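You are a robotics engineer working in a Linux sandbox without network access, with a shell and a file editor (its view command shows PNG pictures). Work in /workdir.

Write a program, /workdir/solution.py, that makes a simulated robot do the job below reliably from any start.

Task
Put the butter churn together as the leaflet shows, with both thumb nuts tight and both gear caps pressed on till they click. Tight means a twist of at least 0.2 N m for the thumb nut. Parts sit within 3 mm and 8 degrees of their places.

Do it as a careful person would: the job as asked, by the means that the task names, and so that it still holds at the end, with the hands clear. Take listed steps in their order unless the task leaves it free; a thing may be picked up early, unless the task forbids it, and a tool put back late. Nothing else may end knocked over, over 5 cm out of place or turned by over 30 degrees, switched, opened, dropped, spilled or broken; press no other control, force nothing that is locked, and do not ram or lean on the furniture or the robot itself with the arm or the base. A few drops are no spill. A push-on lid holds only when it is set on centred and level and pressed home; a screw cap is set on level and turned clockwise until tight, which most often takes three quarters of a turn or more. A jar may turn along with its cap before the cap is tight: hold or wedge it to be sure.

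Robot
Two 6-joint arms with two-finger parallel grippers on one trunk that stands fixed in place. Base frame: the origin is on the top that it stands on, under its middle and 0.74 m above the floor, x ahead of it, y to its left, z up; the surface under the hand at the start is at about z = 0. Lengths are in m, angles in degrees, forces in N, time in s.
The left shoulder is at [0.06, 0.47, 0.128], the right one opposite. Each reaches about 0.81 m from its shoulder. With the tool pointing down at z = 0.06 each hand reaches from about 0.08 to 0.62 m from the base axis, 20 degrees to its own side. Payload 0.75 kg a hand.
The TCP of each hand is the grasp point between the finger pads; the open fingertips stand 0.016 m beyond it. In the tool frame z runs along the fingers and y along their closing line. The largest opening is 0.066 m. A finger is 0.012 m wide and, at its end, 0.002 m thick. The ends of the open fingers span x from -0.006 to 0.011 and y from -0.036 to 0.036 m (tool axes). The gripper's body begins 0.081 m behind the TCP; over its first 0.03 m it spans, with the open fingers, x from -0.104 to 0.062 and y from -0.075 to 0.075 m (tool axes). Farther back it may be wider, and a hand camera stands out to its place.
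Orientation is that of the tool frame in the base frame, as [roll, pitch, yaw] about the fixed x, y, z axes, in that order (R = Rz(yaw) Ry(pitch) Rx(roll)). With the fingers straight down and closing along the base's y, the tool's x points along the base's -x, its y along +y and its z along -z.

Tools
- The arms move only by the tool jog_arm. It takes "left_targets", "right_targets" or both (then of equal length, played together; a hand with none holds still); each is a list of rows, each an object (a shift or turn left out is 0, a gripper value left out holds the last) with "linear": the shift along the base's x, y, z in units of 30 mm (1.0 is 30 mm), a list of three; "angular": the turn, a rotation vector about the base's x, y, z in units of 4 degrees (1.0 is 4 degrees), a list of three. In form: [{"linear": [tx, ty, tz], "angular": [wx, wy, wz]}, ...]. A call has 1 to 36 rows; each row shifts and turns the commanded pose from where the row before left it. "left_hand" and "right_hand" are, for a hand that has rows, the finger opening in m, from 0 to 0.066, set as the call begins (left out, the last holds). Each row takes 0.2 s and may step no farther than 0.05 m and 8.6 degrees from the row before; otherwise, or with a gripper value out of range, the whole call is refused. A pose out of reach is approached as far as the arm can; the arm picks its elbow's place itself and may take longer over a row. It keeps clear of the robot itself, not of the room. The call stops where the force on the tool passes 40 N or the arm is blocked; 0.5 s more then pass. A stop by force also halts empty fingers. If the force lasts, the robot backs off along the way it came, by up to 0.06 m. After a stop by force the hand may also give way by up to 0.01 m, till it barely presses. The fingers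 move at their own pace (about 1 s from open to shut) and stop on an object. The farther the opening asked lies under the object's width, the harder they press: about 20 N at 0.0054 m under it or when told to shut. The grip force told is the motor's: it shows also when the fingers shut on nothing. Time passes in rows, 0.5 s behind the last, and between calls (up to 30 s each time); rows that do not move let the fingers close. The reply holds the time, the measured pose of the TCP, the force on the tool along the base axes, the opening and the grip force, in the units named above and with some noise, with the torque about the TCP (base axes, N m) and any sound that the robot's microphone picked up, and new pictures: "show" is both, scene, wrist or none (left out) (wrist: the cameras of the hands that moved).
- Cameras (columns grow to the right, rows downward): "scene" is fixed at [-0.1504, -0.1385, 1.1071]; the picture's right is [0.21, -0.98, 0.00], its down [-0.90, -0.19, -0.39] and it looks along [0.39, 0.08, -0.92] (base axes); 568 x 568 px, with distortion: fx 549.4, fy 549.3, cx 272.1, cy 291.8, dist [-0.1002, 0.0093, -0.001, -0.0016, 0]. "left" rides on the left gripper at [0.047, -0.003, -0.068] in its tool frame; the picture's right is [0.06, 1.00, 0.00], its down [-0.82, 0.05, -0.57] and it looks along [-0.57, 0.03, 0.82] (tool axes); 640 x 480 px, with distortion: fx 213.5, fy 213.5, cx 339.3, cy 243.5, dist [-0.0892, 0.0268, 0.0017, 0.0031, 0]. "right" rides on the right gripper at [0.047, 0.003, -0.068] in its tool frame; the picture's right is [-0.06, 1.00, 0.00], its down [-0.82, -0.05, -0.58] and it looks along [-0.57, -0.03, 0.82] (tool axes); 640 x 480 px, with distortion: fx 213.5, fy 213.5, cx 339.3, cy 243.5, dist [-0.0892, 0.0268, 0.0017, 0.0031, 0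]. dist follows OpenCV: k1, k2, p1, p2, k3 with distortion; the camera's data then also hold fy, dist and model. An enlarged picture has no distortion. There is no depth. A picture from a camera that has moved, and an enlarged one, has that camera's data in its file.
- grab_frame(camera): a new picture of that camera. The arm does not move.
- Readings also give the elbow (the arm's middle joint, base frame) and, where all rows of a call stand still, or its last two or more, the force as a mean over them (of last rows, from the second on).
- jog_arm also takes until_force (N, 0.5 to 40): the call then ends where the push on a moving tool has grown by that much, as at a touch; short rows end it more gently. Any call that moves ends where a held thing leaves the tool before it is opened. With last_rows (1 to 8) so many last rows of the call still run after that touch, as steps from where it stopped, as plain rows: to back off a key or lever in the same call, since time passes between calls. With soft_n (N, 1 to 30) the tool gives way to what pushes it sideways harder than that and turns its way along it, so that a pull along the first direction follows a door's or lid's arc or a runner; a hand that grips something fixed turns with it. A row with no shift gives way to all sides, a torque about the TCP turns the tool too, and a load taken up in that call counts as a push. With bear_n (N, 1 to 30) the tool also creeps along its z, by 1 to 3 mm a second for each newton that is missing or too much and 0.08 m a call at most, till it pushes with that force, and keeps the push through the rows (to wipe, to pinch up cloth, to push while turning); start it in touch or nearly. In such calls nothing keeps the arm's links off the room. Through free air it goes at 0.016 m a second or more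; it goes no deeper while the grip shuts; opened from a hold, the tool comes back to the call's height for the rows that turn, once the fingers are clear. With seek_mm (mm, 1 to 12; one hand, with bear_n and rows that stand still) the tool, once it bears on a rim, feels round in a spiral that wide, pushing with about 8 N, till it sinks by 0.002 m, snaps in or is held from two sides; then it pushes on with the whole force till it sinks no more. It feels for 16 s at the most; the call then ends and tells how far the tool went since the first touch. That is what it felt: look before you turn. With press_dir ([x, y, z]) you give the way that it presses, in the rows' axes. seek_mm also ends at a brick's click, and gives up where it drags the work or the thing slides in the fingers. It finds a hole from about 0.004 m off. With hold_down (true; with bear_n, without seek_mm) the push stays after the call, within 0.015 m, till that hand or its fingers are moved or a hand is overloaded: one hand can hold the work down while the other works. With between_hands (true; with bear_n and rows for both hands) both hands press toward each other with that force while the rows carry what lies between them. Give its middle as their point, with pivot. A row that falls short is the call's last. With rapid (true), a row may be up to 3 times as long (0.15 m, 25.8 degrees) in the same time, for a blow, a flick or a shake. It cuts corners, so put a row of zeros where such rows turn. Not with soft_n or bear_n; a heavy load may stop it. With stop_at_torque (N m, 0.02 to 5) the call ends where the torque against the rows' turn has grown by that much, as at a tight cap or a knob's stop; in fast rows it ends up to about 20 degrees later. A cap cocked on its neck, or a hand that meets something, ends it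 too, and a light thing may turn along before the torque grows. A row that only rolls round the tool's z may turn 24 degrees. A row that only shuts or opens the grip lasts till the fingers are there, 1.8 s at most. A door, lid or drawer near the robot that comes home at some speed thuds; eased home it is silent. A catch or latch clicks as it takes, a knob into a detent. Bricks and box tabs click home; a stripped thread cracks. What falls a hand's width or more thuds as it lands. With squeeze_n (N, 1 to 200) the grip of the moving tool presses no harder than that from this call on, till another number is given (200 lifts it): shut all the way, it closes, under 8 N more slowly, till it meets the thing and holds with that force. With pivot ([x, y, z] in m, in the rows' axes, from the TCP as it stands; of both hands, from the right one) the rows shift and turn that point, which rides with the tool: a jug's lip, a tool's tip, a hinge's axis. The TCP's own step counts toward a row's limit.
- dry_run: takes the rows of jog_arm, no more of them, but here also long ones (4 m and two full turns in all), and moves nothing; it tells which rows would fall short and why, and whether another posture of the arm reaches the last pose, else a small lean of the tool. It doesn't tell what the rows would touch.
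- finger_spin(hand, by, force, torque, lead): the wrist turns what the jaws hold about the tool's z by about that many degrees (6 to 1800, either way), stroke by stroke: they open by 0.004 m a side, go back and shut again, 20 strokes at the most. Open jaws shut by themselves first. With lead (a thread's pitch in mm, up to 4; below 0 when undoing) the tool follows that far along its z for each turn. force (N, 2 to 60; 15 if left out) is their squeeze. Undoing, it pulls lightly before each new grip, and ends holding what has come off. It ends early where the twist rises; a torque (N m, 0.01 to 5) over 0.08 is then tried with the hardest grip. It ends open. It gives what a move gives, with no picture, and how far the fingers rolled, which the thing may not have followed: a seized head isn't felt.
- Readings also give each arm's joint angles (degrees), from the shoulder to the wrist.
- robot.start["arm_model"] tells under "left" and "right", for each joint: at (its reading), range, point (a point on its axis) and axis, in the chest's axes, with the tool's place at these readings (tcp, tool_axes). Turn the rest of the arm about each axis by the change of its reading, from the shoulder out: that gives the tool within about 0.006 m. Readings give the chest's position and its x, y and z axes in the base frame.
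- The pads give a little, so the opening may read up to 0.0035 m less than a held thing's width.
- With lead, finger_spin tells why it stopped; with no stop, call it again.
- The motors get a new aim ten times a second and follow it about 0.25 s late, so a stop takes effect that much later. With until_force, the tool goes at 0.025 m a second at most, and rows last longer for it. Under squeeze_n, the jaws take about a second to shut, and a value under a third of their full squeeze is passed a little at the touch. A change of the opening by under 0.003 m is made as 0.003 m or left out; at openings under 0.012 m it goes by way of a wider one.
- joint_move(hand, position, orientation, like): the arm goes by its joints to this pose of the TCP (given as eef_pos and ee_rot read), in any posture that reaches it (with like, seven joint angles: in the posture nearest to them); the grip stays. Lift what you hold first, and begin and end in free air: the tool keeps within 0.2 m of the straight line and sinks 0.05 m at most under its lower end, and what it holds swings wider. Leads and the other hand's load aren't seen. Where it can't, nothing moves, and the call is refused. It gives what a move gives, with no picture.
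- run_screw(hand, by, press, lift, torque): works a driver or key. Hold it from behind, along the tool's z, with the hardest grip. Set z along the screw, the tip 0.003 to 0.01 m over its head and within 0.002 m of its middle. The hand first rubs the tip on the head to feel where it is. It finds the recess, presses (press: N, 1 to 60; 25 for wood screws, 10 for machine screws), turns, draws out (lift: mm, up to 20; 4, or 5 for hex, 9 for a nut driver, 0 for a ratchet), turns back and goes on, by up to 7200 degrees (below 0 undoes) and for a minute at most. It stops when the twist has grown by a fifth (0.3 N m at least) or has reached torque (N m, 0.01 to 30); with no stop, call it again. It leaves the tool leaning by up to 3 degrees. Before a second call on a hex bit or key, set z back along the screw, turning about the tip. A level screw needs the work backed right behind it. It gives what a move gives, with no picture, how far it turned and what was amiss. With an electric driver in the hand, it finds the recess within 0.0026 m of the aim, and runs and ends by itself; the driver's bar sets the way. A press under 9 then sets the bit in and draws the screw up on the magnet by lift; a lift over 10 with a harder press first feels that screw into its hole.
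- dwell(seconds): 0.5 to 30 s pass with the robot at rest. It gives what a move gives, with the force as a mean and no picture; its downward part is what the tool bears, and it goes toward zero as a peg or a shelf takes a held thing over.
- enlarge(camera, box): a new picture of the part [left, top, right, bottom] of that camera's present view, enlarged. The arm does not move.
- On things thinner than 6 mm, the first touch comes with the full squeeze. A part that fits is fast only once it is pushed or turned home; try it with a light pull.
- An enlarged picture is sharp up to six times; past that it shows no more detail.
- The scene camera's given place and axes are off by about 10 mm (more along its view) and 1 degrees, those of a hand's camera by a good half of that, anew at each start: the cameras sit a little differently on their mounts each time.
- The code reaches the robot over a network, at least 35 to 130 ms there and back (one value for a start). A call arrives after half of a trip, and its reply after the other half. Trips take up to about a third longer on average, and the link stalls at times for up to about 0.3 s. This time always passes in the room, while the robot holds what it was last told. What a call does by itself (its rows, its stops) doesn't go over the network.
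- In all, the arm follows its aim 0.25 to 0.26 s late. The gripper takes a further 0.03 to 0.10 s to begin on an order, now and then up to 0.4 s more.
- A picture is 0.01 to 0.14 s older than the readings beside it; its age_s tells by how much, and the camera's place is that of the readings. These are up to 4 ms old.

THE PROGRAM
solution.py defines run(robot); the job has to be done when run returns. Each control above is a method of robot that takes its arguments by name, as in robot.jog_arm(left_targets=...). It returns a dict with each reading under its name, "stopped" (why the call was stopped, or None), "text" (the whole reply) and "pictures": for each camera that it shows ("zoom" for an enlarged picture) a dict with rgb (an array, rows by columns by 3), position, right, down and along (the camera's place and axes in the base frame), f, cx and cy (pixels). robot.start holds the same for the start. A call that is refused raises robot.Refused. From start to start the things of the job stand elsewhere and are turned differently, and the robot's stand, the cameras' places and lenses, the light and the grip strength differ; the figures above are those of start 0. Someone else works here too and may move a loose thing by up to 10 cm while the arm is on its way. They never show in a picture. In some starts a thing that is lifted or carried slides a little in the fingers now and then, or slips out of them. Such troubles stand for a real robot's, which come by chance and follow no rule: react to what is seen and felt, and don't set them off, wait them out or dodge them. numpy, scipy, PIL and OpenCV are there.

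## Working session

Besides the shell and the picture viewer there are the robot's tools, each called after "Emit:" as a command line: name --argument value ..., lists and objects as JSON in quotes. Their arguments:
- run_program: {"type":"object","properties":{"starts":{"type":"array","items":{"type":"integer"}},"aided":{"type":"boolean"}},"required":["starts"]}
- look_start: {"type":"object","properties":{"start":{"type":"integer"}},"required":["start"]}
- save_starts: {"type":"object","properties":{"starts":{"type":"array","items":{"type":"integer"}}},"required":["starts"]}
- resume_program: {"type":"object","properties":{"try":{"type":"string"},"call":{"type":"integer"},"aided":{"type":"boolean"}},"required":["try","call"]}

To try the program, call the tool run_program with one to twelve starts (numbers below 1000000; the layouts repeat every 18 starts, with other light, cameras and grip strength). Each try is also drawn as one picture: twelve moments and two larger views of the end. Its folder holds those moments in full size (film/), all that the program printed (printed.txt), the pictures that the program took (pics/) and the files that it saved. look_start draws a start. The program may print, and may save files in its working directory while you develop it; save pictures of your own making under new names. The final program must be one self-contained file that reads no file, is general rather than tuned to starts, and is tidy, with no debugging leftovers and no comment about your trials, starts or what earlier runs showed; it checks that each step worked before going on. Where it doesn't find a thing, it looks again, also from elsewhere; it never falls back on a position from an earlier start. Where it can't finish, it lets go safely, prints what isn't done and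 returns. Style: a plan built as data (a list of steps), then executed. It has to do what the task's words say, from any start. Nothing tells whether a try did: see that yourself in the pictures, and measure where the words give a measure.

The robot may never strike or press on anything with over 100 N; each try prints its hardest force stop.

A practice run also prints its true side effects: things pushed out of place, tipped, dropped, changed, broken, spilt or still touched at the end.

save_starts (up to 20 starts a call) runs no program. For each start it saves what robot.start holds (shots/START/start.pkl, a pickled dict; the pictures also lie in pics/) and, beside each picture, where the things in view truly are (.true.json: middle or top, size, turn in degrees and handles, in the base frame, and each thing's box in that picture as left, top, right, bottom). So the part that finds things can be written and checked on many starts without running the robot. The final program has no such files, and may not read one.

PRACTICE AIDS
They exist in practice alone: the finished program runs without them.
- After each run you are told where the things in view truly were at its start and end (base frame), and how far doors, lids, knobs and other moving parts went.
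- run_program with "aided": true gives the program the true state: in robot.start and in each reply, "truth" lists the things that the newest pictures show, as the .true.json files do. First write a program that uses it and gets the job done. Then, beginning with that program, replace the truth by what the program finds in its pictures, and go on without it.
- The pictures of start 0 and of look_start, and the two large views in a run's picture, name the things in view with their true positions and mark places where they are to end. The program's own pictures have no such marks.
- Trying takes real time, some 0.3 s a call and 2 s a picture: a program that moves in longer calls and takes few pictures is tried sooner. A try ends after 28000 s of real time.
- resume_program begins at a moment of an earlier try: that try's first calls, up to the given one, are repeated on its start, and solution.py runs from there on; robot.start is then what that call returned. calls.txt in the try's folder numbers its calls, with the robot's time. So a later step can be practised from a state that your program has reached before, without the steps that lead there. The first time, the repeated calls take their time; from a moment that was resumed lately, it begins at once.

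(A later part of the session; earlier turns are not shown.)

```bash
cd /workdir && cat src/00_head.py src/10_shape.py src/20_view.py
```

```text
"""Assembles the butter churn as its leaflet shows.

Lengths are in mm and poses are 4 x 4 matrices. Every part has an edge model that is fitted to
enlarged pictures of the hand cameras: where it lies, how it sits in the fingers and whether it
has gone home. The job itself is the list PLAN at the end of the file.
"""
from contextlib import suppress
from copy import copy
from dataclasses import dataclass
from functools import lru_cache
from itertools import combinations, islice, product

import cv2
import numpy as np
from scipy.spatial import ConvexHull
from scipy.spatial.transform import Rotation

cv2.setNumThreads(1)


class Setback(Exception):
    """Something did not go as planned, and the step has to be begun anew."""


class Lost(Setback):
    """A thing is not where it was thought to be, so the table has to be searched again."""


# ---------------------------------------------------------------- poses

X, Y, Z = np.eye(3)


def unit(v):
    v = np.asarray(v, float)
    return v / np.maximum(np.linalg.norm(v, axis=-1, keepdims=True), 1e-12)


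def rotation(vector):
    """The rotation matrix of a rotation vector in radians."""
    return cv2.Rodrigues(np.asarray(vector, float))[0]


def rotation_vector(matrix):
    return Rotation.from_matrix(matrix[:3, :3]).as_rotvec()


def pose(position=(0, 0, 0), axes=None):
    result = np.eye(4)
    result[:3, 3] = position
    if axes is not None:
        result[:3, :3] = axes[:3, :3]
    return result


def shift(x=0.0, y=0.0, z=0.0):
    return pose((x, y, z))


def turn(axis, degrees):
    return pose(axes=rotation(unit(axis) * np.radians(degrees)))


def inverse(frame):
    return pose(-frame[:3, :3].T @ frame[:3, 3], frame[:3, :3].T)


def apply(frame, points):
    return np.asarray(points, float) @ frame[:3, :3].T + frame[:3, 3]


def moved(frame, step):
    """The frame after a step (shift, rotation vector) in its own axes."""
    return frame @ pose(step[:3], rotation(step[3:]))


def difference(frame, other):
    """The step in the frame's own axes that leads to the other frame."""
    relative = inverse(frame) @ other
    return np.r_[relative[:3, 3], rotation_vector(relative)]


def angle_between(a, b):
    return np.degrees(np.arccos(np.clip(unit(a) @ unit(b), -1, 1)))


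def swing(a, b):
    """The smallest turn that takes direction a to direction b."""
    axis = np.cross(a, b)
    return turn(axis if np.linalg.norm(axis) > 1e-9 else X, angle_between(a, b))


def heading(frame):
    return np.degrees(np.arctan2(frame[1, 0] - frame[0, 1], frame[0, 0] + frame[1, 1]))


def wrapped(degrees, period=360.0):
    return (degrees + period / 2) % period - period / 2


def polar(radius, degrees):
    angle = np.radians(degrees)
    return np.stack(np.broadcast_arrays(radius * np.cos(angle), radius * np.sin(angle)), -1)


# ---------------------------------------------------------------- edge models

class Shape:
    """A rigid thing: sample points on its edges, and the solids that may hide them.

    An edge sample holds the centre of its rounding, its tangent, the normals of its two faces,
    the radius of the rounding and a weight. A sample on a round flank has no face normals; the
    sign of its radius tells which of the two outlines it stands for.
    """

    def __init__(self, spacing):
        self.spacing = spacing
        self.edges = np.zeros((0, 14))
        self.tubes = []
        self.prisms = []

    def _add(self, points, tangents, first, second, radius, weight):
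        points, tangents, first, second = np.broadcast_arrays(points, tangents, first, second)
        centres = points - radius * (first + second) / (1 + np.sum(first * second, 1))[:, None]
        rest = np.tile([radius, weight], (len(points), 1))
        if weight > 0:
            self.edges = np.vstack([self.edges, np.hstack([centres, tangents, first, second, rest])])

    def _stations(self, length, least=1):
        count = max(least, int(round(length / self.spacing)))
        return (np.arange(count)[:, None] + 0.5) / count

    def turned(self, outer, inner=(), at=(0, 0), weight=1.0, solid=True):
        """A body of revolution from the bottom up: rows of radius, height[, rounding[, weight]]."""
        outer, inner = ([tuple(row) + (0.0, 1.0)[len(row) - 2:] for row in rows] for rows in (outer, inner))
        core = inner[::-1] or [(0, outer[-1][1], 0, 0), (0, outer[0][1], 0, 0)]
        profile = np.array(outer + core, float)
        sides = np.roll(profile[:, :2], -1, 0) - profile[:, :2]
        normals = unit(sides[:, ::-1] * [1, -1])
        centre = np.r_[at, 0.0]
        for i, (radius, height, rounding, share) in enumerate(profile):
            around = 360 * self._stations(2 * np.pi * radius, 16)[:, 0]
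            out = np.c_[polar(1, around), 0 * around]
            first, second = (out * n[0] + Z * n[1] for n in (normals[i - 1], normals[i]))
            self._add(centre + radius * out + height * Z, np.cross(Z, out), first, second, rounding, share * weight)
        for (r0, z0, *_), (r1, z1, *_) in zip(outer, outer[1:]):
            if z1 - z0 > 2.5 and abs(r1 - r0) < 0.2 * (z1 - z0):
                along = 0.1 + 0.8 * self._stations(z1 - z0, 2)
                for radius in (r0 + r1) / 2 * np.array([1, -1]):
                    self._add(centre + (z0 + along * (z1 - z0)) * Z, Z, 0 * Z, 0 * Z, radius, weight)
        levels = np.unique(profile[:, 1]) if solid else []
        for z0, z1 in zip(levels, levels[1:]):
            ends = [z0 + 1e-6, z1 - 1e-6]
            outside, bore = (np.interp(ends, *np.array(rows)[:, 1::-1].T) for rows in (outer, core[::-1]))
            self.tubes.append((*at, z0, z1, outside.min(), bore.max()))
        return self

    def prism(self, loops, z0, z1, rounding=0.0, weight=1.0, upright=True, foot=0.5, gap=()):
        """Outlines drawn up from z0 to z1: the outer one counter-clockwise, holes clockwise. A gap
        is a hole without edges of its own."""
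        walls = [np.c_[gap, np.roll(gap, -1, 0) - gap]] if len(gap) else []
        for loop in loops:
            start = np.c_[loop, np.zeros(len(loop))]
            sides = np.roll(start, -1, 0) - start
            normals = unit(np.cross(sides, Z))
            walls.append(np.c_[start[:, :2], sides[:, :2]])
            for i, (corner, side, normal) in enumerate(zip(start, sides, normals)):
                length = np.linalg.norm(side)
                along = corner + side * (0.5 + (self._stations(length) - 0.5) * (1 - 2 * rounding / length))
                self._add(along + z1 * Z, unit(side), normal, Z, rounding, weight)
                self._add(along + z0 * Z, unit(side), normal, -Z, rounding, weight * foot)
                if upright and np.cross(normals[i - 1], normal)[2] > 0.5:
                    heights = z0 + (0.1 + 0.8 * self._stations(z1 - z0)) * (z1 - z0)
                    self._add(corner + heights * Z, Z, normals[i - 1], normal, rounding, weight)
        self.prisms.append((np.vstack(walls), z0, z1, rounding))
        return self

    def wire(self, corners):
        """A line of edges that always shows as an outline."""
        for start, end in zip(np.array(corners[:-1], float), np.array(corners[1:], float)):
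            along = 0.05 + 0.9 * self._stations(np.linalg.norm(end - start))
            self._add(start + along * (end - start), unit(end - start), 0 * Z, 0 * Z, 1e-6, 1.0)
        return self

    def joined(self, other, place=np.eye(4), weight=1.0):
        """This shape together with another that stands upright at the given place."""
        both = Shape(self.spacing)
        edges = other.edges.copy()
        edges[:, :12] = (edges[:, :12].reshape(-1, 3) @ place[:3, :3].T).reshape(-1, 12)
        edges[:, :3] += place[:3, 3]
        edges[:, 13] *= weight
        flat, (dx, dy, dz) = place[:2, :2], place[:3, 3]
        both.edges = np.vstack([self.edges, edges[edges[:, 13] > 0]])
        both.tubes = self.tubes + [(*(flat @ [x, y] + [dx, dy]), z0 + dz, z1 + dz, radius, bore)
                                   for x, y, z0, z1, radius, bore in other.tubes]
        both.prisms = self.prisms + [(np.c_[w[:, :2] @ flat.T + [dx, dy], w[:, 2:] @ flat.T], z0 + dz, z1 + dz, r)
                                     for w, z0, z1, r in other.prisms]
        return both

    def balls(self):
        """Points with radii that stand for the thing when it is an obstacle."""
        slim = self.edges[np.abs(self.edges[:, 12]) < 14]
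        _, chosen = np.unique(np.round(slim[:, :3] / 3), axis=0, return_index=True)
        return np.c_[slim[chosen, :3], np.abs(slim[chosen, 12])]

    def hides(self, points, eye):
        """Which of the points lie behind or in a solid, seen from the eye (own frame)."""
        hidden = np.zeros(len(points), bool)
        rays = eye - points
        climb = np.where(np.abs(rays[:, 2]) < 1e-6, 1e-6, rays[:, 2])

        def within(z0, z1):
            ends = np.clip(np.sort((np.array([[z0], [z1]]) - points[:, 2]) / climb, 0), 0, 1)
            which = np.flatnonzero((ends[1] > ends[0]) & ~hidden)
            first, last = (points[which, :2] + end[which, None] * rays[which, :2] for end in ends)
            return which, first, last - first

        for x, y, z0, z1, radius, bore in self.tubes:
            which, start, run = within(z0, z1)
            start = start - [x, y]
            share = np.clip(-np.sum(start * run, 1) / (np.sum(run * run, 1) + 1e-12), 0, 1)
            nearest = np.linalg.norm(start + share[:, None] * run, axis=1)
            farthest = np.maximum(np.linalg.norm(start, axis=1), np.linalg.norm(start + run, axis=1))
            hidden[which] = (nearest < radius) & (farthest > bore)
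        for walls, z0, z1, _ in self.prisms:
            which, start, run = within(z0, z1)
            run = run + 1e-6
            dx, dy = walls[:, 0] - start[:, :1], walls[:, 1] - start[:, 1:]
            across = run[:, :1] * walls[:, 3] - run[:, 1:] * walls[:, 2] + 1e-15
            on_ray = (dx * walls[:, 3] - dy * walls[:, 2]) / across
            on_wall = (dx * run[:, 1:] - dy * run[:, :1]) / across
            crossing = (on_wall >= 0) & (on_wall < 1) & (on_ray > 0)
            hidden[which] = (crossing & (on_ray < 1)).any(1) | (crossing.sum(1) % 2 == 1)
        return hidden

    def outline(self, eye):
        """The edges that show from the eye: points, tangents, outward normals, weights, and
        whether each is a silhouette."""
        centre, tangent, first, second = (self.edges[:, i:i + 3] for i in (0, 3, 6, 9))
        radius, weight = self.edges[:, 12:].T
        sight = unit(centre - eye)
        side = unit(np.cross(tangent, sight))
        middle = first + second
        flank = ~middle.any(1)
        facing = np.c_[np.sum(first * sight, 1), np.sum(second * sight, 1)] < 0
        contour = flank | (facing[:, 0] != facing[:, 1])
        side *= np.where(flank, np.sign(radius), np.sign(np.sum(side * middle, 1)))[:, None]
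        outward = np.where(contour[:, None], side, unit(middle))
        points = centre + np.abs(radius)[:, None] * outward
        weight = weight * np.where(contour, 1.0, np.where(radius > 0.45, 0.15, 0.6))
        shown = np.flatnonzero((flank | facing.any(1)) & (np.abs(np.sum(tangent * sight, 1)) < 0.98))
        clear = points + outward * np.where(flank, 0.2, 0.2 + 0.45 * radius)[:, None]
        shown = shown[~self.hides(clear[shown], eye)]
        return points[shown], tangent[shown], outward[shown], weight[shown], contour[shown]


def rectangle(length, width):
    return np.array([[1, -1], [1, 1], [-1, 1], [-1, -1]]) * [length / 2, width / 2]


def toothed(count, tooth):
    """The outline of a gear; a half tooth is given from the root up as radius and half width."""
    radius, half = np.array(tooth, float).T
    spread = np.degrees(np.arcsin(half / radius))
    angles = np.arange(count)[:, None] * 360 / count + np.r_[-spread, spread[::-1]]
    return polar(np.r_[radius, radius[::-1]], angles).reshape(-1, 2)


class Hull:
    """The convex solid round some points."""

    def __init__(self, corners):
        self.corners = np.array(list(corners), float)
        self.planes = np.unique(ConvexHull(self.corners).equations.round(6), axis=0)

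    def depths(self, points):
        return points @ self.planes[:, :3].T + self.planes[:, 3]

    def distance(self, points):
        return self.depths(points).max(1)

    def hides(self, points, eye):
        here, there = self.depths(points) - 0.4, self.depths(eye) - 0.4
        crossing = here / (here - there + 1e-12)
        enters = np.where(here > 0, np.where(there > 0, 2, crossing), 0).max(1)
        leaves = np.where(there > 0, np.where(here > 0, -1, crossing), 1).min(1)
        return enters < leaves


# ---------------------------------------------------------------- pictures and fitting

class View:
    """One picture with its lens; `frame` is the camera's pose."""

    def __init__(self, picture, frame=None):
        self.rgb = picture["rgb"]
        self.height, self.width = self.rgb.shape[:2]
        self.focal = np.array([picture["f"], picture.get("fy", picture["f"])])
        self.centre = np.array([picture["cx"], picture["cy"]])
        self.distortion = np.array(picture.get("dist", np.zeros(5)), float)
        axes = np.c_[picture["right"], picture["down"], picture["along"]]
        self.frame = frame if frame is not None else pose(
            np.array(picture["position"]) * 1000, Rotation.from_matrix(axes).as_matrix())
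        self.free = np.ones((self.height, self.width), np.uint8)
        self.screens = []
        self.blurs = {}

    def showing(self, image):
        """The same view with another image."""
        other = copy(self)
        other.rgb, other.blurs = image, {}
        return other

    def cover(self, hulls, frame):
        """Marks what those solids hide."""
        for hull in hulls:
            corners = apply(frame, hull.corners)
            points = (corners[:, None] + np.linspace(0, 1, 12)[:, None, None, None] * (corners - corners[:, None])).reshape(-1, 3)
            pixels = self.project(points[unit(points - self.eye) @ self.frame[:3, 2] > 0.35])
            outline = cv2.convexHull(np.clip(pixels, -3000, 3000).astype(np.int32))
            cv2.fillConvexPoly(self.free, outline, 0)
            cv2.polylines(self.free, [outline], True, 0, 5)

    @property
    def eye(self):
        return self.frame[:3, 3]

    def blurred(self, sigma):
        if sigma not in self.blurs:
            self.blurs[sigma] = cv2.GaussianBlur(self.rgb.astype(np.float32), (0, 0), sigma)
        return self.blurs[sigma]

    def project(self, points):
        local = (np.asarray(points, float) - self.eye) @ self.frame[:3, :3]
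        x, y = np.moveaxis(local[..., :2] / np.maximum(local[..., 2:], 1e-3), -1, 0)
        if self.distortion.any():
            k1, k2, p1, p2, k3 = self.distortion
            square = np.minimum(x * x + y * y, 8.0)
            gain = 1 + square * (k1 + square * (k2 + square * k3))
            x, y = (x * gain + 2 * p1 * x * y + p2 * (square + 2 * x * x),
                    y * gain + 2 * p2 * x * y + p1 * (square + 2 * y * y))
        return np.stack([x, y], -1) * self.focal + self.centre

    def rays(self, pixels):
        flat = ((np.asarray(pixels, float) - self.centre) / self.focal).reshape(-1, 1, 2)
        if self.distortion.any():
            flat = cv2.undistortPointsIter(flat, np.eye(3), self.distortion, None, None, (3, 30, 1e-7))
        return unit(np.c_[flat[:, 0], np.ones(len(flat))]) @ self.frame[:3, :3].T

    def on_level(self, pixel, height):
        ray = self.rays(pixel)[0]
        return self.eye + ray * (height - self.eye[2]) / ray[2]

    def shows(self, points):
        pixels = self.project(points).round()
        inside = np.all((pixels > 3) & (pixels < np.array([self.width, self.height]) - 4), -1)
        inside &= unit(points - self.eye) @ self.frame[:3, 2] > 0.4
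        columns, rows = (pixels * inside[:, None]).astype(int).T
        return inside & (self.free[rows, columns] > 0)

    def colours(self, pixels, sigma=1.0):
        grid = np.asarray(pixels, np.float32)
        found = cv2.remap(self.blurred(sigma), grid.reshape(len(grid), -1, 2), None, cv2.INTER_LINEAR,
                          borderMode=cv2.BORDER_REPLICATE)
        return found.reshape(grid.shape[:-1] + (3,))

    def scale(self, point):
        """Pixels for each mm at that point."""
        ray = unit(point - self.eye)
        return np.linalg.norm(self.project(point + unit(np.cross(ray, self.frame[:3, 1]))) - self.project(point))


class Trace:
    """The model's edges in one view, and the picture's edges that lie beside them."""

    def __init__(self, view, shape, place, screens=(), limit=500):
        self.view = view
        points, tangents, outward, weight, contour = shape.outline(apply(inverse(place), view.eye))
        world = apply(place, points)
        keep = np.flatnonzero(view.shows(world))
        for screen, frame in (*view.screens, *screens):
            back = inverse(frame)
            keep = keep[~screen.hides(apply(back, world[keep]), apply(back, view.eye))]
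        if len(keep) > limit:
            keep = keep[np.linspace(0, len(keep) - 1, limit).astype(int)]
        self.points, self.weight, self.contour = points[keep], weight[keep], contour[keep]
        self.pixels = view.project(world[keep])
        self.along = unit(view.project(apply(place, self.points + 0.1 * tangents[keep])) - self.pixels)
        self.normals = self.along[:, ::-1] * [1, -1]
        out = view.project(apply(place, self.points + 0.1 * outward[keep])) - self.pixels
        self.normals *= np.where(np.sum(out * self.normals, 1) < 0, -1, 1)[:, None]
        self.offsets = self.strength = None

    def search(self, reach):
        """Finds the steps in colour across each edge, up to `reach` pixels to both sides."""
        pitch = max(1, int(reach / 7))
        stations = np.arange(-int(reach / pitch) - 2, int(reach / pitch) + 3) * pitch
        line = self.pixels[:, None] + stations[:, None] * self.normals[:, None]
        sigma = 0.8 * min(pitch, 3)
        profile = sum(self.view.colours(line + k * pitch * self.along[:, None], sigma) for k in (-1.5, 0, 1.5)) / 3
        slope = np.linalg.norm(profile[:, 2:] - profile[:, :-2], axis=2)
        before, here, after = slope[:, :-2], slope[:, 1:-1], slope[:, 2:]
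        peak = (here > before) & (here >= after)
        self.offsets = stations[2:-2] + pitch * peak * (after - before) / (2 * (2 * here - before - after) + 1e-6)
        contrast = here / (np.linalg.norm(profile[:, 2:-2], axis=2) + 40)
        self.strength = peak * contrast ** 2 / (contrast ** 2 + 0.05 ** 2) * (0.75 + 0.25 * np.minimum(contrast / 0.3, 1))
        return self

    def pulls(self, place, width):
        """For each sample: how far the picture's edge lies off it, and how surely."""
        drift = np.sum((self.view.project(apply(place, self.points)) - self.pixels) * self.normals, 1)
        gaps = self.offsets - drift[:, None]
        votes = self.strength * np.exp(-0.5 * (gaps / width) ** 2)
        total = votes.sum(1)
        return np.sum(votes * gaps, 1) / (total + 1e-9), total / (total + 0.15), votes.max(1)

    def jacobian(self, place):
        base = self.view.project(apply(place, self.points))
        slopes = np.stack([np.sum((self.view.project(apply(place, self.points + 0.01 * axis)) - base)
                                  * self.normals, 1) * 100 for axis in (X, Y, Z)], 1)
        return np.c_[slopes, np.cross(self.points, slopes)]


@dataclass
class Fit:
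    place: np.ndarray
    score: float
    count: float
    information: np.ndarray


def firmness(across, along, tilt, spin):
    """The information matrix of a guess that is good to so many mm and degrees (own axes)."""
    return np.diag(np.r_[across, across, along, np.radians([tilt, tilt, spin])] ** -2.0)


def fit(views, shape, place, prior, reaches=(14, 7, 4, 3), screens=(), anchor=None):
    """Moves the shape till its edges lie on those of the pictures."""
    anchor = place if anchor is None else anchor
    score, count, information = 0.0, 0.0, np.zeros((6, 6))
    for reach in reaches:
        traces = [Trace(view, shape, place, screens) for view in views]
        traces = [trace.search(reach) for trace in traces if len(trace.points)]
        if not traces:
            return Fit(place, 0.0, 0.0, np.zeros((6, 6)))
        slopes = np.vstack([trace.jacobian(place) for trace in traces])
        weight = np.concatenate([trace.weight for trace in traces])
        for width in reach * np.array([0.5, 0.45, 0.4, 0.35, 0.3]):
            gaps, trust, best = np.hstack([trace.pulls(place, width) for trace in traces])
            weighted = slopes.T * weight * trust / (4 * width ** 2)
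            information = weighted @ slopes
            step = np.linalg.solve(information + prior, weighted @ gaps + prior @ difference(place, anchor))
            place = moved(place, step)
        count = weight.sum()
        score = weight @ best / count
    return Fit(place, score, count, information)


def slide(view, shape, place, reach, screens=(), keep=1):
    """Tries the shape at all shifts across the line of sight, up to `reach` mm; gives the best
    places, each with its score."""
    trace = Trace(view, shape, place, screens, limit=160)
    if len(trace.points) < 8:
        return []
    middle = apply(place, trace.points.mean(0))
    scale = view.scale(middle)
    pitch = int(np.clip(round(np.ptp(trace.pixels, axis=0).max() / 60), 1, 4))
    span = int(min(reach * scale, 250) / pitch) + 1
    layers = edge_layers(view, pitch, span)
    total = np.zeros((2 * span + 1, 2 * span + 1), np.float32)
    kinds = np.round(np.arctan2(trace.normals[:, 1], trace.normals[:, 0]) / np.pi * len(layers)).astype(int)
    for (u, v), kind, weight in zip(np.round(trace.pixels / pitch).astype(int), kinds, trace.weight):
        total += weight * layers[kind % len(layers)][v:v + 2 * span + 1, u:u + 2 * span + 1]
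    total /= trace.weight.sum()
    rows, columns = np.nonzero(total == cv2.dilate(total, np.ones((7, 7))))
    found = []
    for i in np.argsort(-total[rows, columns])[:keep]:
        ray = view.rays(view.project(middle) + (np.array([columns[i], rows[i]]) - span) * pitch)[0]
        offset = view.eye + ray * np.linalg.norm(middle - view.eye) - middle
        found.append((float(total[rows[i], columns[i]]), pose(offset) @ place))
    return found


def edge_layers(view, pitch, border):
    """For eight directions: how clearly the thinned picture has an edge across it nearby."""
    if ("layers", pitch) not in view.blurs:
        image = view.blurred(0.8 * pitch)[::pitch, ::pitch]
        level = np.linalg.norm(image, axis=2) + 40
        du, dv = (cv2.Sobel(image, cv2.CV_32F, *order, scale=0.25) for order in ((1, 0), (0, 1)))
        uu, vv, uv = (np.sum(a * b, 2) / level ** 2 for a, b in ((du, du), (dv, dv), (du, dv)))
        power = uu + vv
        clarity = power / (power + 0.06 ** 2)
        layers = []
        for c, s in polar(1, np.arange(8) * 22.5).astype(np.float32):
            layer = clarity * ((c * c * uu + 2 * c * s * uv + s * s * vv) / (power + 1e-9)) ** 4
            layers.append(cv2.GaussianBlur(layer, (0, 0), 0.8) - 0.5 * cv2.blur(layer, (15, 15)))
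        view.blurs["layers", pitch] = layers
    return [np.pad(layer, border + 1)[1:, 1:] for layer in view.blurs["layers", pitch]]
```

```bash
cd /workdir && cat src/30_parts.py src/40_arm.py src/50_calibrate.py
```

```text
# ---------------------------------------------------------------- the gripper and the things

FINGER_EDGE = [(15.19, 14.67, -14), (9.15, 1.49, 16), (9.15, -0.08, 16), (-0.85, -0.08, 16), (-11.43, 2.89, -14)]
FINGER = [(16, (-0.85, 9.15), (-0.08, 1.49)), (-14, (-11.43, 15.19), (2.89, 14.67)), (-36, (-20, 20), (5, 25)),
          (-50, (-28, 30), (6, 29)), (-78, (-28, 30), (6, 29))]
GRIPPER_BODY = [Hull([*product((-24, 24), (-77, 77), [-76]), *product((-35, 35), (-77, 77), [-100, -114])]),
                Hull(product((24, 64), (-13, 13), (-100, -68))),
                Hull(product((-118, -35), (-24, 24), (-148, -99))),
                Hull(product((-38, 38), (-38, 38), (-225, -112)))]
PAD, FINGERTIP = np.array([3, 0, 13]), np.array([4.15, 0, 16])
ARM_LINK = Hull(product((-20, 320), (-35, 35), (-35, 35)))


def finger_points(points, opening):
    return [(np.array(points) + Y * opening / 2) * [1, side, 1] for side in (1, -1)]


@lru_cache(maxsize=None)
def fingers(opening):
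    levels = [list(product(xs, ys, [z])) for z, xs, ys in FINGER]
    return [Hull(points) for part in (levels[:3], levels[2:]) for points in finger_points(sum(part, []), opening)]


def finger_edges(opening):
    left, right = finger_points(FINGER_EDGE, opening)
    return Shape(1.0).wire(left).wire(right)


BOARD_HEIGHT = 12.0
BOARD_SIZES = {"dasher board": (260, 240), "lid board": (260, 280)}
BOARDS = {name: Shape(5).prism([rectangle(*size)], 0, BOARD_HEIGHT, 2) for name, size in BOARD_SIZES.items()}
HOLDER, HOLDER_FLOOR = (-85, 75), 16.0
HOLDER_SHAPE = Shape(3).turned([(16, BOARD_HEIGHT), (16, 36)], [(5, HOLDER_FLOOR), (5, 36)], at=HOLDER)

PLATE_SIZE, PLATE_TOP, BEARING_TOP, JAR_TOP, STUD_TOP, POST_SPAN = (200, 140), 17.5, 46.0, 120.0, 145.0, 78.0
LID_THICKNESS, AXLE, BOSS_TOP = 6.7, (0, 55), 15.2


def stand_shape():
    bearing = Shape(1.5).turned([(12, 24, 0, 0.3), (12, BEARING_TOP, 0.5)], [(4.8, 24), (4.8, BEARING_TOP - 2.6), (7.4, BEARING_TOP)])
    post = Shape(2).turned([(9, PLATE_TOP), (9, 22), (5.4, 22), (5.4, JAR_TOP - 1), (2.8, JAR_TOP - 1), (2.8, STUD_TOP, 0.8)])
    jar = Shape(5).turned([(59.8, PLATE_TOP), (59.8, JAR_TOP)], [(56.7, 22), (56.7, JAR_TOP)], solid=False)
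    return (Shape(5).prism([rectangle(*PLATE_SIZE)], 0, PLATE_TOP, 2.5).joined(bearing, weight=2).joined(jar, weight=0.4)
            .joined(post, shift(POST_SPAN)).joined(post, shift(-POST_SPAN)))


def shaft_shape():
    return (Shape(1.5).turned([(4, 0, 1.5), (4, 20), (10.5, 20), (10.5, 24)]).prism([rectangle(7.9, 7.9)], 24, 85)
            .turned([(4, 85), (4, 108.6, 0.5)]).prism([rectangle(5.3, 5.3)], 108.6, 122).turned([(2.2, 122), (2.2, 130, 1.5)]))


def paddle_shape():
    shape = Shape(2.5).prism([polar(12.1, np.arange(24) * 15), rectangle(8.7, 8.7)[::-1]], 0, 22)
    for quarter in range(4):
        shape = shape.joined(Shape(2.5).prism([rectangle(38, 7) + [27, 0]], 0, 22, 1), turn(Z, 90 * quarter))
    return shape


def spacer_shape():
    return Shape(1.5).turned([(11.4, 0, 0, 0), (12, 0.6), (12, 13.4), (11.4, 14, 0, 0.3)], [(6.2, 0), (6.2, 13), (7.2, 14)])


def lid_shape():
    top = LID_THICKNESS
    shape = Shape(3).turned([(63, 0), (63, top, 0.7)], [(8.5, 0), (8.5, top - 0.8), (9.3, top)])
    for x in (POST_SPAN, -POST_SPAN):
        ear = Shape(2).turned([(13.5, 0), (13.5, top, 0.5)], [(3.7, 0), (3.7, top - 1), (4.7, top)], at=(x, 0))
        shape = shape.joined(ear.prism([rectangle(14, 23) + [x - np.sign(x) * 14, 0]], 0, top - 0.3))
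    knob = Shape(2).turned([(10, top), (10, top + 8, 0, 0), (11, top + 8, 0, 0), (11, 29.5, 3)], at=(0, -40))
    axle = Shape(1).turned([(8, top), (8, BOSS_TOP), (4.9, BOSS_TOP), (4.9, 28, 1), (2.2, 28), (2.2, 36, 1)], at=AXLE)
    return shape.joined(knob).joined(axle)


def nut_shape():
    body, face = (polar(np.tile([radius, radius - 0.85], 24), np.arange(48) * 7.5) for radius in (13.6, 13.05))
    return (Shape(1.5).prism([body], 4.2, 13.35, upright=False, weight=0.7, gap=rectangle(10, 10))
            .prism([face], 13.35, 14, upright=False, foot=0, gap=rectangle(10, 10))
            .turned([(8.5, 0, 0.5), (8.5, 4.2, 0, 0), (7.5, 4.2, 0, 0), (7.5, 14, 0, 0)], [(3.45, 0), (3.45, 13), (4.45, 14)]))


def bushing_shape():
    return Shape(1.5).turned([(8, 0, 0.5), (8, 8.5, 0, 0), (12.5, 8.5), (12.5, 15.5), (12, 16, 0, 0.3)],
                             [(4.3, 0), (4.3, 15.3), (5, 16)])


def wheel_shape():
    teeth = toothed(32, [(37.2, 1.97), (40, 1.66), (42.35, 0.65)])
    disc = Shape(2.5).prism([teeth, polar(5.3, -np.arange(24) * 15)], 0, 12, upright=False)
    handle = Shape(2).turned([(5.5, 12), (5.5, 17, 0, 0), (8.5, 20, 2), (9.1, 46, 4)], at=(27.5, 0))
    return handle.joined(disc, turn(Z, 360 / 64))


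def gear_shape():
    teeth = toothed(12, [(12.2, 1.93), (15.08, 1.54), (17.27, 0.62)])
    shape = Shape(1.5).prism([teeth, rectangle(5.94, 5.94)[::-1]], 0, 12, upright=False)
    shape.edges[np.linalg.norm(shape.edges[:, :2], axis=1) < 6, 13] *= 2.5
    return shape


def cap_shape():
    return Shape(1.0).turned([(8.35, 0, 0.5), (8.35, 11), (4.9, 14)])


@dataclass(eq=False)
class Kind:
    """A kind of part, with its origin under its middle.

    It fits the same after a turn by `period` degrees (0: any turn), its finest pattern repeats after
    `ripple` degrees, and it may be found tipped by up to `tumble` degrees (90: both faces are alike).
    It is pinched at `grip`, where it is `width` wide, from one of the `azimuths`, and it goes on
    its guide by its `holes`.
    """

    name: str
    shape: Shape
    hue: str = "wood"
    period: float = 0
    ripple: float = 0
    tumble: float = 180
    grip: tuple = (0, 0, 7)
    width: float = 0
    azimuths: tuple = tuple(range(0, 360, 15))
    holes: tuple = ((0, 0),)

    def __post_init__(self):
        self.balls = self.shape.balls()
        rims = self.shape.edges[self.shape.edges[:, 6:12].any(1)]
        points, roundings = rims[:, :3], rims[:, 12:13]
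        self.height = np.max(points[:, 2:] + roundings)
        self.radius = np.linalg.norm(points[:, :2], axis=1).max()
        self.middle = self.height / 2 * Z
        self.size = np.hypot(self.radius, self.height / 2)
        directions = unit(list(product((-2, -1, 0, 1, 2), (-2, -1, 0, 1, 2), (-2, 0, 2))))
        farthest = np.argmax(points @ directions.T + roundings, 0)
        self.hull = Hull(points[farthest] + roundings[farthest] * directions)

    def turned(self, axes):
        """The part after that turn about its middle."""
        return pose(self.middle) @ axes @ pose(-self.middle)

    def alike(self, place, reference):
        """Of the places that look the same as that one, the nearest to the reference."""
        if self.tumble == 90 and place[:3, 2] @ reference[:3, 2] < 0:
            place = place @ self.turned(turn(X, 180))
        spin, step = heading(inverse(place) @ reference), self.period or self.ripple
        return place @ turn(Z, step * round(spin / step) if step else spin)


STAND = Kind("stand", stand_shape(), period=180, ripple=180)
STAND.balls = np.vstack([STAND.balls, [(*polar(58.3, angle), z, 2) for angle in range(0, 360, 8) for z in (45, 70, 95)]])
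SHAFT = Kind("shaft", shaft_shape(), period=90, ripple=90, grip=(0, 0, 102), width=8)
PADDLE = Kind("paddle", paddle_shape(), period=90, ripple=90, tumble=90, grip=(0, 0, 17), width=24.2, azimuths=(45, 135, 225, 315))
SPACER = Kind("spacer", spacer_shape(), "blue", tumble=90, width=24)
LID = Kind("lid", lid_shape(), "red", period=360, ripple=360, tumble=20, grip=(0, -40, 18), width=22,
           azimuths=(240, 255, 270, 285, 300), holes=((POST_SPAN, 0), (-POST_SPAN, 0)))
NUT = Kind("thumb nut", nut_shape(), "brass", ripple=15, grip=(0, 0, 6), width=26.5)
BUSHING = Kind("bushing", bushing_shape(), "white", grip=(0, 0, 13), width=25)
WHEEL = Kind("crank wheel", wheel_shape(), "white", period=360, ripple=11.25, tumble=20, grip=(27.5, 0, 30), width=18,
             azimuths=tuple(range(-90, 105, 15)))
GEAR = Kind("small gear", gear_shape(), "brass", period=90, ripple=30, tumble=90, grip=(0, 0, 6.5), width=33.5,
            azimuths=tuple(range(15, 360, 30)))
CAP = Kind("gear cap", cap_shape(), "green", grip=(0, 0, 6.5), width=16.7)
LOOKALIKES = (NUT, GEAR, BUSHING)


# ---------------------------------------------------------------- arms

class Linkage:
    """An arm's geometry. Its six angles, in degrees, are waist, shoulder and elbow, then roll,
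    pitch and spin of the wrist; all are zero when the arm points straight ahead."""

    TOOL = pose(axes=np.array([[0, 0, 1.0], [0, 1, 0], [-1, 0, 0]]))

    def __init__(self, model, chest_height):
        points = np.array(model["point"]) * 1000
        tcp = np.array(model["tcp"]) * 1000
        self.shoulder = points[1] + chest_height * Z
        self.upper, self.fore, self.hand = np.linalg.norm(np.diff([*points[[1, 3, 5]], tcp], axis=0), axis=1)
        start = self.angles(pose(tcp + chest_height * Z, np.array(model["tool_axes"]).T))
        real = [0, 1, 3, 4, 5, 6]
        self.limits = np.array(model["range"])[real]
        self.limits[1:3] += (start - np.array(model["at"])[real])[1:3, None]

    def frames(self, angles):
        """The frames of upper arm, forearm and tool."""
        upper = pose(self.shoulder) @ turn(Z, angles[0]) @ turn(Y, angles[1])
        fore = upper @ shift(x=self.upper) @ turn(Y, angles[2]) @ turn(X, angles[3])
        wrist = fore @ shift(x=self.fore) @ turn(Y, angles[4]) @ turn(X, angles[5])
        return upper, fore, wrist @ shift(x=self.hand) @ self.TOOL

    def tool(self, angles):
        return self.frames(angles)[2]

    def angles(self, tool):
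        x, y, z = tool[:3, 3] - self.hand * tool[:3, 2] - self.shoulder
        bend = np.arccos(np.clip((x * x + y * y + z * z - self.upper ** 2 - self.fore ** 2)
                                 / (2 * self.upper * self.fore), -1, 1))
        rise = np.arctan2(z, np.hypot(x, y)) + np.arctan2(self.fore * np.sin(bend), self.upper + self.fore * np.cos(bend))
        waist = np.arctan2(y, x)
        rest = (rotation(waist * Z) @ rotation((bend - rise) * Y)).T @ tool[:3, :3] @ self.TOOL[:3, :3].T
        return np.degrees([waist, -rise, bend, np.arctan2(rest[1, 0], -rest[2, 0]),
                           np.arccos(np.clip(rest[0, 0], -1, 1)), np.arctan2(rest[0, 1], rest[0, 2])])

    def slack(self, angles):
        """How many degrees the arm is from a joint's end, from full stretch and from a straight wrist."""
        return min(np.min(angles - self.limits[:, 0]), np.min(self.limits[:, 1] - angles),
                   (angles[2] - 12) / 2, angles[4] - 12, 100 - abs(angles[3]))


class Arm:
    """One arm with its hand camera. Poses are true ones unless they are called readings."""

    def __init__(self, robot, name):
        self.robot, self.name = robot, name
        self.linkage = Linkage(robot.start["arm_model"][name], round(1000 * robot.start["chest position"][2]))
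        self.offsets = np.zeros(6)
        self.flange = np.eye(4)
        self.lens = View(robot.start["pictures"][name])
        self.note(robot.start)
        self.mount = self.told_mount = inverse(self.reading) @ self.lens.frame
        self.mount_score = 0.0
        self.jaws = self.opening
        self.load = None
        self.clicks = 0

    def note(self, reply):
        position, angles, force = (np.array(reply[f"{self.name}_{key}"]) for key in ("eef_pos", "ee_rot", "wrist_force"))
        self.reading = pose(1000 * position, Rotation.from_euler("xyz", angles, degrees=True).as_matrix())
        self.force, self.twist = force, reply[f"{self.name}_wrist_torque"] @ self.reading[:3, 2]
        self.opening = 1000 * reply[f"{self.name}_opening"]
        return reply

    def unload(self):
        if self.load:
            self.load.place = self.tool @ self.load.grip
            self.load.grip = self.load = None

    def true(self, reading):
        return self.linkage.tool(self.linkage.angles(reading) + self.offsets) @ self.flange

    def angles(self, tool):
        """The angles that the motors read when the tool truly is at that pose."""
        return self.linkage.angles(tool @ inverse(self.flange)) - self.offsets

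    def told(self, tool):
        return self.linkage.tool(self.angles(tool))

    @property
    def tool(self):
        return self.true(self.reading)

    def slack(self, tool):
        return self.linkage.slack(self.angles(tool))

    def reaches(self, tool):
        """Whether the arm can take that pose; close to its own base the robot is asked."""
        here, there = self.linkage.angles(self.reading), self.angles(tool)
        if self.linkage.slack(there) < 2 or there[2] < 132:
            return self.linkage.slack(there) >= 2
        stops = [self.linkage.tool(here + share * (there - here)) for share in np.linspace(0, 1, 7)]
        steps = [change(*pair) for pair in zip(stops, stops[1:])]
        return "fall short" not in self.robot.dry_run(**{f"{self.name}_targets": as_rows(steps)})["text"]

    def raised(self, tool, height, inward=0.0):
        """That pose at least so high, and drawn toward the shoulder as asked or as reach demands."""
        home = (self.linkage.shoulder - tool[:3, 3]) * [1, 1, 0]
        inward = min(inward, max(np.linalg.norm(home) - 220, 0))
        for extra in range(0, 200, 10):
            result = pose(max(height - tool[2, 3], 0) * Z + (inward + extra) * unit(home)) @ tool
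            if self.slack(result) > min(3, self.slack(tool) - 0.01):
                return result
        return tool

    def sweep(self, first, last):
        """Joint angles from first to last, in steps that a row can take."""
        shares = np.linspace(0, 1, 7)
        tools = [self.linkage.tool(first + share * (last - first)) for share in shares]
        count = int(6 * max(max(gap(a, b) / 36, np.degrees(np.linalg.norm(difference(a, b)[3:])) / 7.5)
                            for a, b in zip(tools, tools[1:]))) + 1
        return [first + (last - first) * (i + 1) / count for i in range(count)]

    def play(self, steps, jaws=None, **options):
        """Moves the command by the steps, one for each row: a shift and a rotation vector in base axes."""
        if jaws is not None:
            self.jaws = float(np.clip(jaws, 0, 66))
            options[f"{self.name}_hand"] = self.jaws / 1000
        rows = as_rows(steps)
        for first in range(0, len(rows), 36):
            reply = self.note(self.robot.jog_arm(**{f"{self.name}_targets": rows[first:first + 36]}, **options))
            self.clicks += "click" in reply["text"]
            if self.load and "left the tool" in (reply["stopped"] or ""):
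                self.unload()
                raise Lost(f"a part slipped out of the {self.name} hand")
            if reply["stopped"] and "stop_at_torque" in options:
                break
            if reply["stopped"]:
                raise Setback(f"the {self.name} arm was stopped: {reply['stopped']}")

    def follow(self, readings, jaws=None):
        self.play([change(*pair) for pair in zip([self.reading] + readings, readings)], jaws)

    def go(self, goal, stride):
        """Moves straight toward the goal, by as much as the tool is short of it."""
        self.follow(between(self.reading, self.told(goal), stride))

    def nudge(self, way, twist=(0, 0, 0)):
        self.play([np.r_[way, twist]])

    def settle(self, goal, within):
        """Works the tool through the joints' friction to a goal close by."""
        for _ in range(8):
            if gap(self.tool, goal) > within:
                self.play([0.8 * change(self.tool, goal)])

    def back_off(self):
        """Takes a push away, till the tool begins to rise."""
        height = self.reading[2, 3]
        for _ in range(12):
            if self.reading[2, 3] < height + 3:
                self.nudge(10 * Z)

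    @property
    def spin(self):
        return self.linkage.angles(self.reading)[5]

    def roll(self, degrees, stride, sinking=0.0, **options):
        """Turns the hand about its own axis, clockwise as seen from the wrist, and lowers it meanwhile."""
        count = int(abs(degrees) / stride) + 1
        self.play([np.r_[-sinking * Z, self.reading[:3, 2] * np.radians(degrees)] / count] * count, **options)

    def feel(self, degrees):
        """Turns the hand a little, and gives the twist against that."""
        self.play([np.r_[0, 0, 0, self.reading[:3, 2] * np.radians(degrees)], *np.zeros((2, 6))])
        return -self.twist

    def hold(self, rows, **options):
        self.play(np.zeros((rows, 6)), **options)

    def grip(self, jaws):
        """Opens or shuts the fingers and waits for them."""
        self.hold(2 + int(abs(jaws - self.opening) / 15), jaws=jaws)

    def picture(self, around=None, radius=0.0):
        """A new picture, if asked enlarged to a ball round that point."""
        if around is None:
            picture = self.robot.grab_frame(camera=self.name)["pictures"][self.name]
        else:
            self.lens.frame = self.tool @ self.mount
            half = np.clip(radius * self.lens.scale(around), 40, 230) * np.array([4 / 3, 1])
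            size = np.array([self.lens.width, self.lens.height])
            middle = np.clip(self.lens.project(around), half, size - half)
            box = np.r_[middle - half, middle + half].round().astype(int).tolist()
            picture = self.robot.enlarge(camera=self.name, box=box)["pictures"]["zoom"]
        view = View(picture)
        view.arm, view.reading = self, view.frame @ inverse(self.told_mount)
        view.screens = self.screens(self.posed(view).tool)
        return view

    def survey_picture(self):
        """A new picture of the whole view, with the fingers marked on it."""
        view = self.picture()
        view.cover(fingers(round(self.opening)), view.tool)
        view.screens = view.screens[len(fingers(0)):]
        return view

    def screens(self, tool):
        """What rides with the hand and hides things from its camera."""
        load = [(self.load.kind.shape, tool @ self.load.grip)] if self.load else []
        return [(finger, tool) for finger in fingers(round(self.opening))] + load

    def foreseen(self, tool):
        """The camera's view from that pose, without a picture."""
        view = copy(self.lens)
        view.frame, view.screens = tool @ self.mount, self.screens(tool)
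        return view

    def posed(self, view):
        view.tool = self.true(view.reading)
        view.frame = view.tool @ self.mount
        return view


def as_rows(steps):
    return [{"linear": (step[:3] / 30).tolist(), "angular": (np.degrees(step[3:]) / 4).tolist()} for step in np.array(steps)]


def gap(first, second):
    return np.linalg.norm(first[:3, 3] - second[:3, 3])


def change(start, end):
    """The shift and the rotation vector, in base axes, from one pose to another."""
    return np.r_[end[:3, 3] - start[:3, 3], rotation_vector(end[:3, :3] @ start[:3, :3].T)]


def between(start, end, stride):
    """Poses along the straight way, the end included."""
    way, spin = np.split(change(start, end), 2)
    count = int(max(np.linalg.norm(way) / stride, np.degrees(np.linalg.norm(spin)) / 7)) + 1
    return [pose(start[:3, 3] + share * way, rotation(share * spin) @ start[:3, :3])
            for share in np.arange(1, count + 1) / count]


def upright(position, azimuth=0.0, lean=0.0):
    """A tool pose with the fingers down. The camera looks toward the azimuth; a lean tips the
    fingers that way too."""
    return pose(position) @ turn(Z, azimuth) @ turn(Y, 180 - lean)


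# ---------------------------------------------------------------- calibration

class Map:
    """A grid over the table's top."""

    def __init__(self, low, high, pitch):
        self.low, self.pitch = np.array(low, float), pitch
        self.points = np.stack(np.meshgrid(*(np.arange(a, b, pitch) for a, b in zip(low, high)), indexing="ij"), -1)

    def sample(self, view, image, height):
        """The image laid out on the grid at that height, and where the view really shows it."""
        points = np.dstack([self.points, np.full(self.points.shape[:2], height)])
        pixels = view.project(points).astype(np.float32)
        ahead = unit(points - view.eye) @ view.frame[:3, 2] > 0.5
        free = cv2.remap(view.free, pixels, None, cv2.INTER_NEAREST) > 0
        return cv2.remap(image, pixels, None, cv2.INTER_LINEAR), ahead & free

    def stencil(self, shape, reach):
        """A function of x and y, sampled at this grid's pitch."""
        steps = np.arange(-(reach // self.pitch), reach // self.pitch + 1) * self.pitch
        return shape(np.stack(np.meshgrid(steps, steps, indexing="ij"), -1)).astype(np.float32)


def locate_camera(arm):
    """Finds how the camera sits on the hand from its view of the fingers."""
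    view = arm.picture(apply(arm.tool, (5, 0, 0)), 48)
    view.frame, view.screens = arm.told_mount, []
    edges = finger_edges(arm.opening)
    guesses = [np.eye(4)] + [place for _, place in slide(view, edges, np.eye(4), 12, keep=2)]
    best = max((fit([view], edges, guess, firmness(8, 8, 3, 3), (24, 14, 9, 6, 4, 3, 2)) for guess in guesses),
               key=lambda found: found.score)
    if best.score > arm.mount_score:
        arm.mount, arm.mount_score = inverse(best.place) @ arm.told_mount, best.score


def board_view(view):
    """The view with the boards in white on black; the red lid counts as hiding them."""
    image = view.blurred(1.0)
    red, green, blue = np.moveaxis(image, 2, 0)
    light = image.mean(2)
    mask = (light < 0.6 * np.percentile(light[view.free > 0], 75)) & (red > 1.12 * green) & (red > 1.2 * blue)
    mask = cv2.morphologyEx(mask.astype(np.uint8), cv2.MORPH_OPEN, np.ones((5, 5)))
    mask = cv2.morphologyEx(mask, cv2.MORPH_CLOSE, np.ones((9, 9)))
    result = view.showing(np.dstack([200 * mask] * 3))
    result.free = view.free * cv2.erode((red < 2.5 * green + 15).astype(np.uint8), np.ones((13, 13)))
    return result


def guess_boards(views):
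    """The two boards' rough places: the dasher board is the one farther left."""
    table = Map((20, -760), (600, 600), 8)
    votes, looks = np.zeros((2, *table.points.shape[:2]), np.float32)
    for view in views:
        mask, seen = table.sample(view, view.rgb[..., 0], BOARD_HEIGHT)
        votes += seen * (mask / 100 - 1)
        looks += seen
    scores = {}
    for spin in range(-130, -49, 5):
        def square(points):
            reach = np.abs(points @ turn(Z, spin)[:2, :2]).max(-1)
            return (reach < 120) - 1.0 * ((reach > 140) & (reach < 165))
        scores[spin] = cv2.filter2D(votes / (looks + 0.5), -1, table.stencil(square, 240), borderType=cv2.BORDER_CONSTANT)
    spins, scores = list(scores), np.array(list(scores.values()))
    places = []
    for _ in BOARDS:
        spin, *cell = np.unravel_index(scores.argmax(), scores.shape)
        middle = table.points[tuple(cell)]
        places.append(shift(*middle) @ turn(Z, spins[spin]))
        scores[:, np.linalg.norm(table.points - middle, axis=2) < 250] = -np.inf
    return dict(zip(BOARDS, sorted(places, key=lambda place: -place[1, 3])))


def calibrate(arms, views):
    """Finds the offsets of both arms' joints together with the boards' places, so that the
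    boards' edges fit in all views. Gives those places and how well they fit."""
    masks = [board_view(view) for view in views]
    guesses = guess_boards(masks)
    spread = np.r_[[1.5, 0.7, 0.7, 3, 1.5, 3, 0.3, 0.3, 0.3, 0.15, 0.15, 0.15] * 2, [40, 40, 8] * 2]

    def arrange(values):
        for arm, own in zip(arms, values[:24].reshape(2, 12)):
            arm.offsets, arm.flange = own[:6], pose(own[6:9], rotation(np.radians(own[9:])))
        boards = [guess @ shift(x, y) @ turn(Z, spin) for guess, (x, y, spin) in zip(guesses.values(), values[24:].reshape(2, 3))]
        return boards, [view.arm.true(view.reading) @ view.arm.mount for view in views]

    values = np.zeros(len(spread))
    for reach in (40, 40, 28, 20, 14, 14, 10, 10, 8, 6, 5, 4, 3, 3, 2.5, 2.5):
        nudged = [arrange(values + step) for step in 1e-3 * np.eye(len(values))]
        boards, cameras = arrange(values)
        matrix, pull, scores = np.diag(spread ** -2.0), -values / spread ** 2, []
        for (i, view), (j, shape) in product(enumerate(masks if reach > 7 else views), enumerate(BOARDS.values())):
            view.frame = cameras[i]
            trace = Trace(view, shape, boards[j], limit=200)
            if len(trace.points) < 10:
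                continue
            width = 0.4 * reach
            gaps, trust, best = trace.search(reach).pulls(boards[j], width)
            slopes = trace.jacobian(boards[j]) @ np.array(
                [difference(boards[j], cameras[i] @ inverse(c[i]) @ b[j]) * 1e3 for b, c in nudged]).T
            weighted = slopes.T * trace.weight * trace.contour * trust / (9 * width ** 2)
            matrix, pull = matrix + weighted @ slopes, pull + weighted @ gaps
            scores.extend(best[trace.contour])
        values += np.linalg.solve(matrix, pull)
    boards, _ = arrange(values)
    for view in views:
        view.arm.posed(view)
    return dict(zip(BOARDS, boards)), float(np.mean(scores))
```

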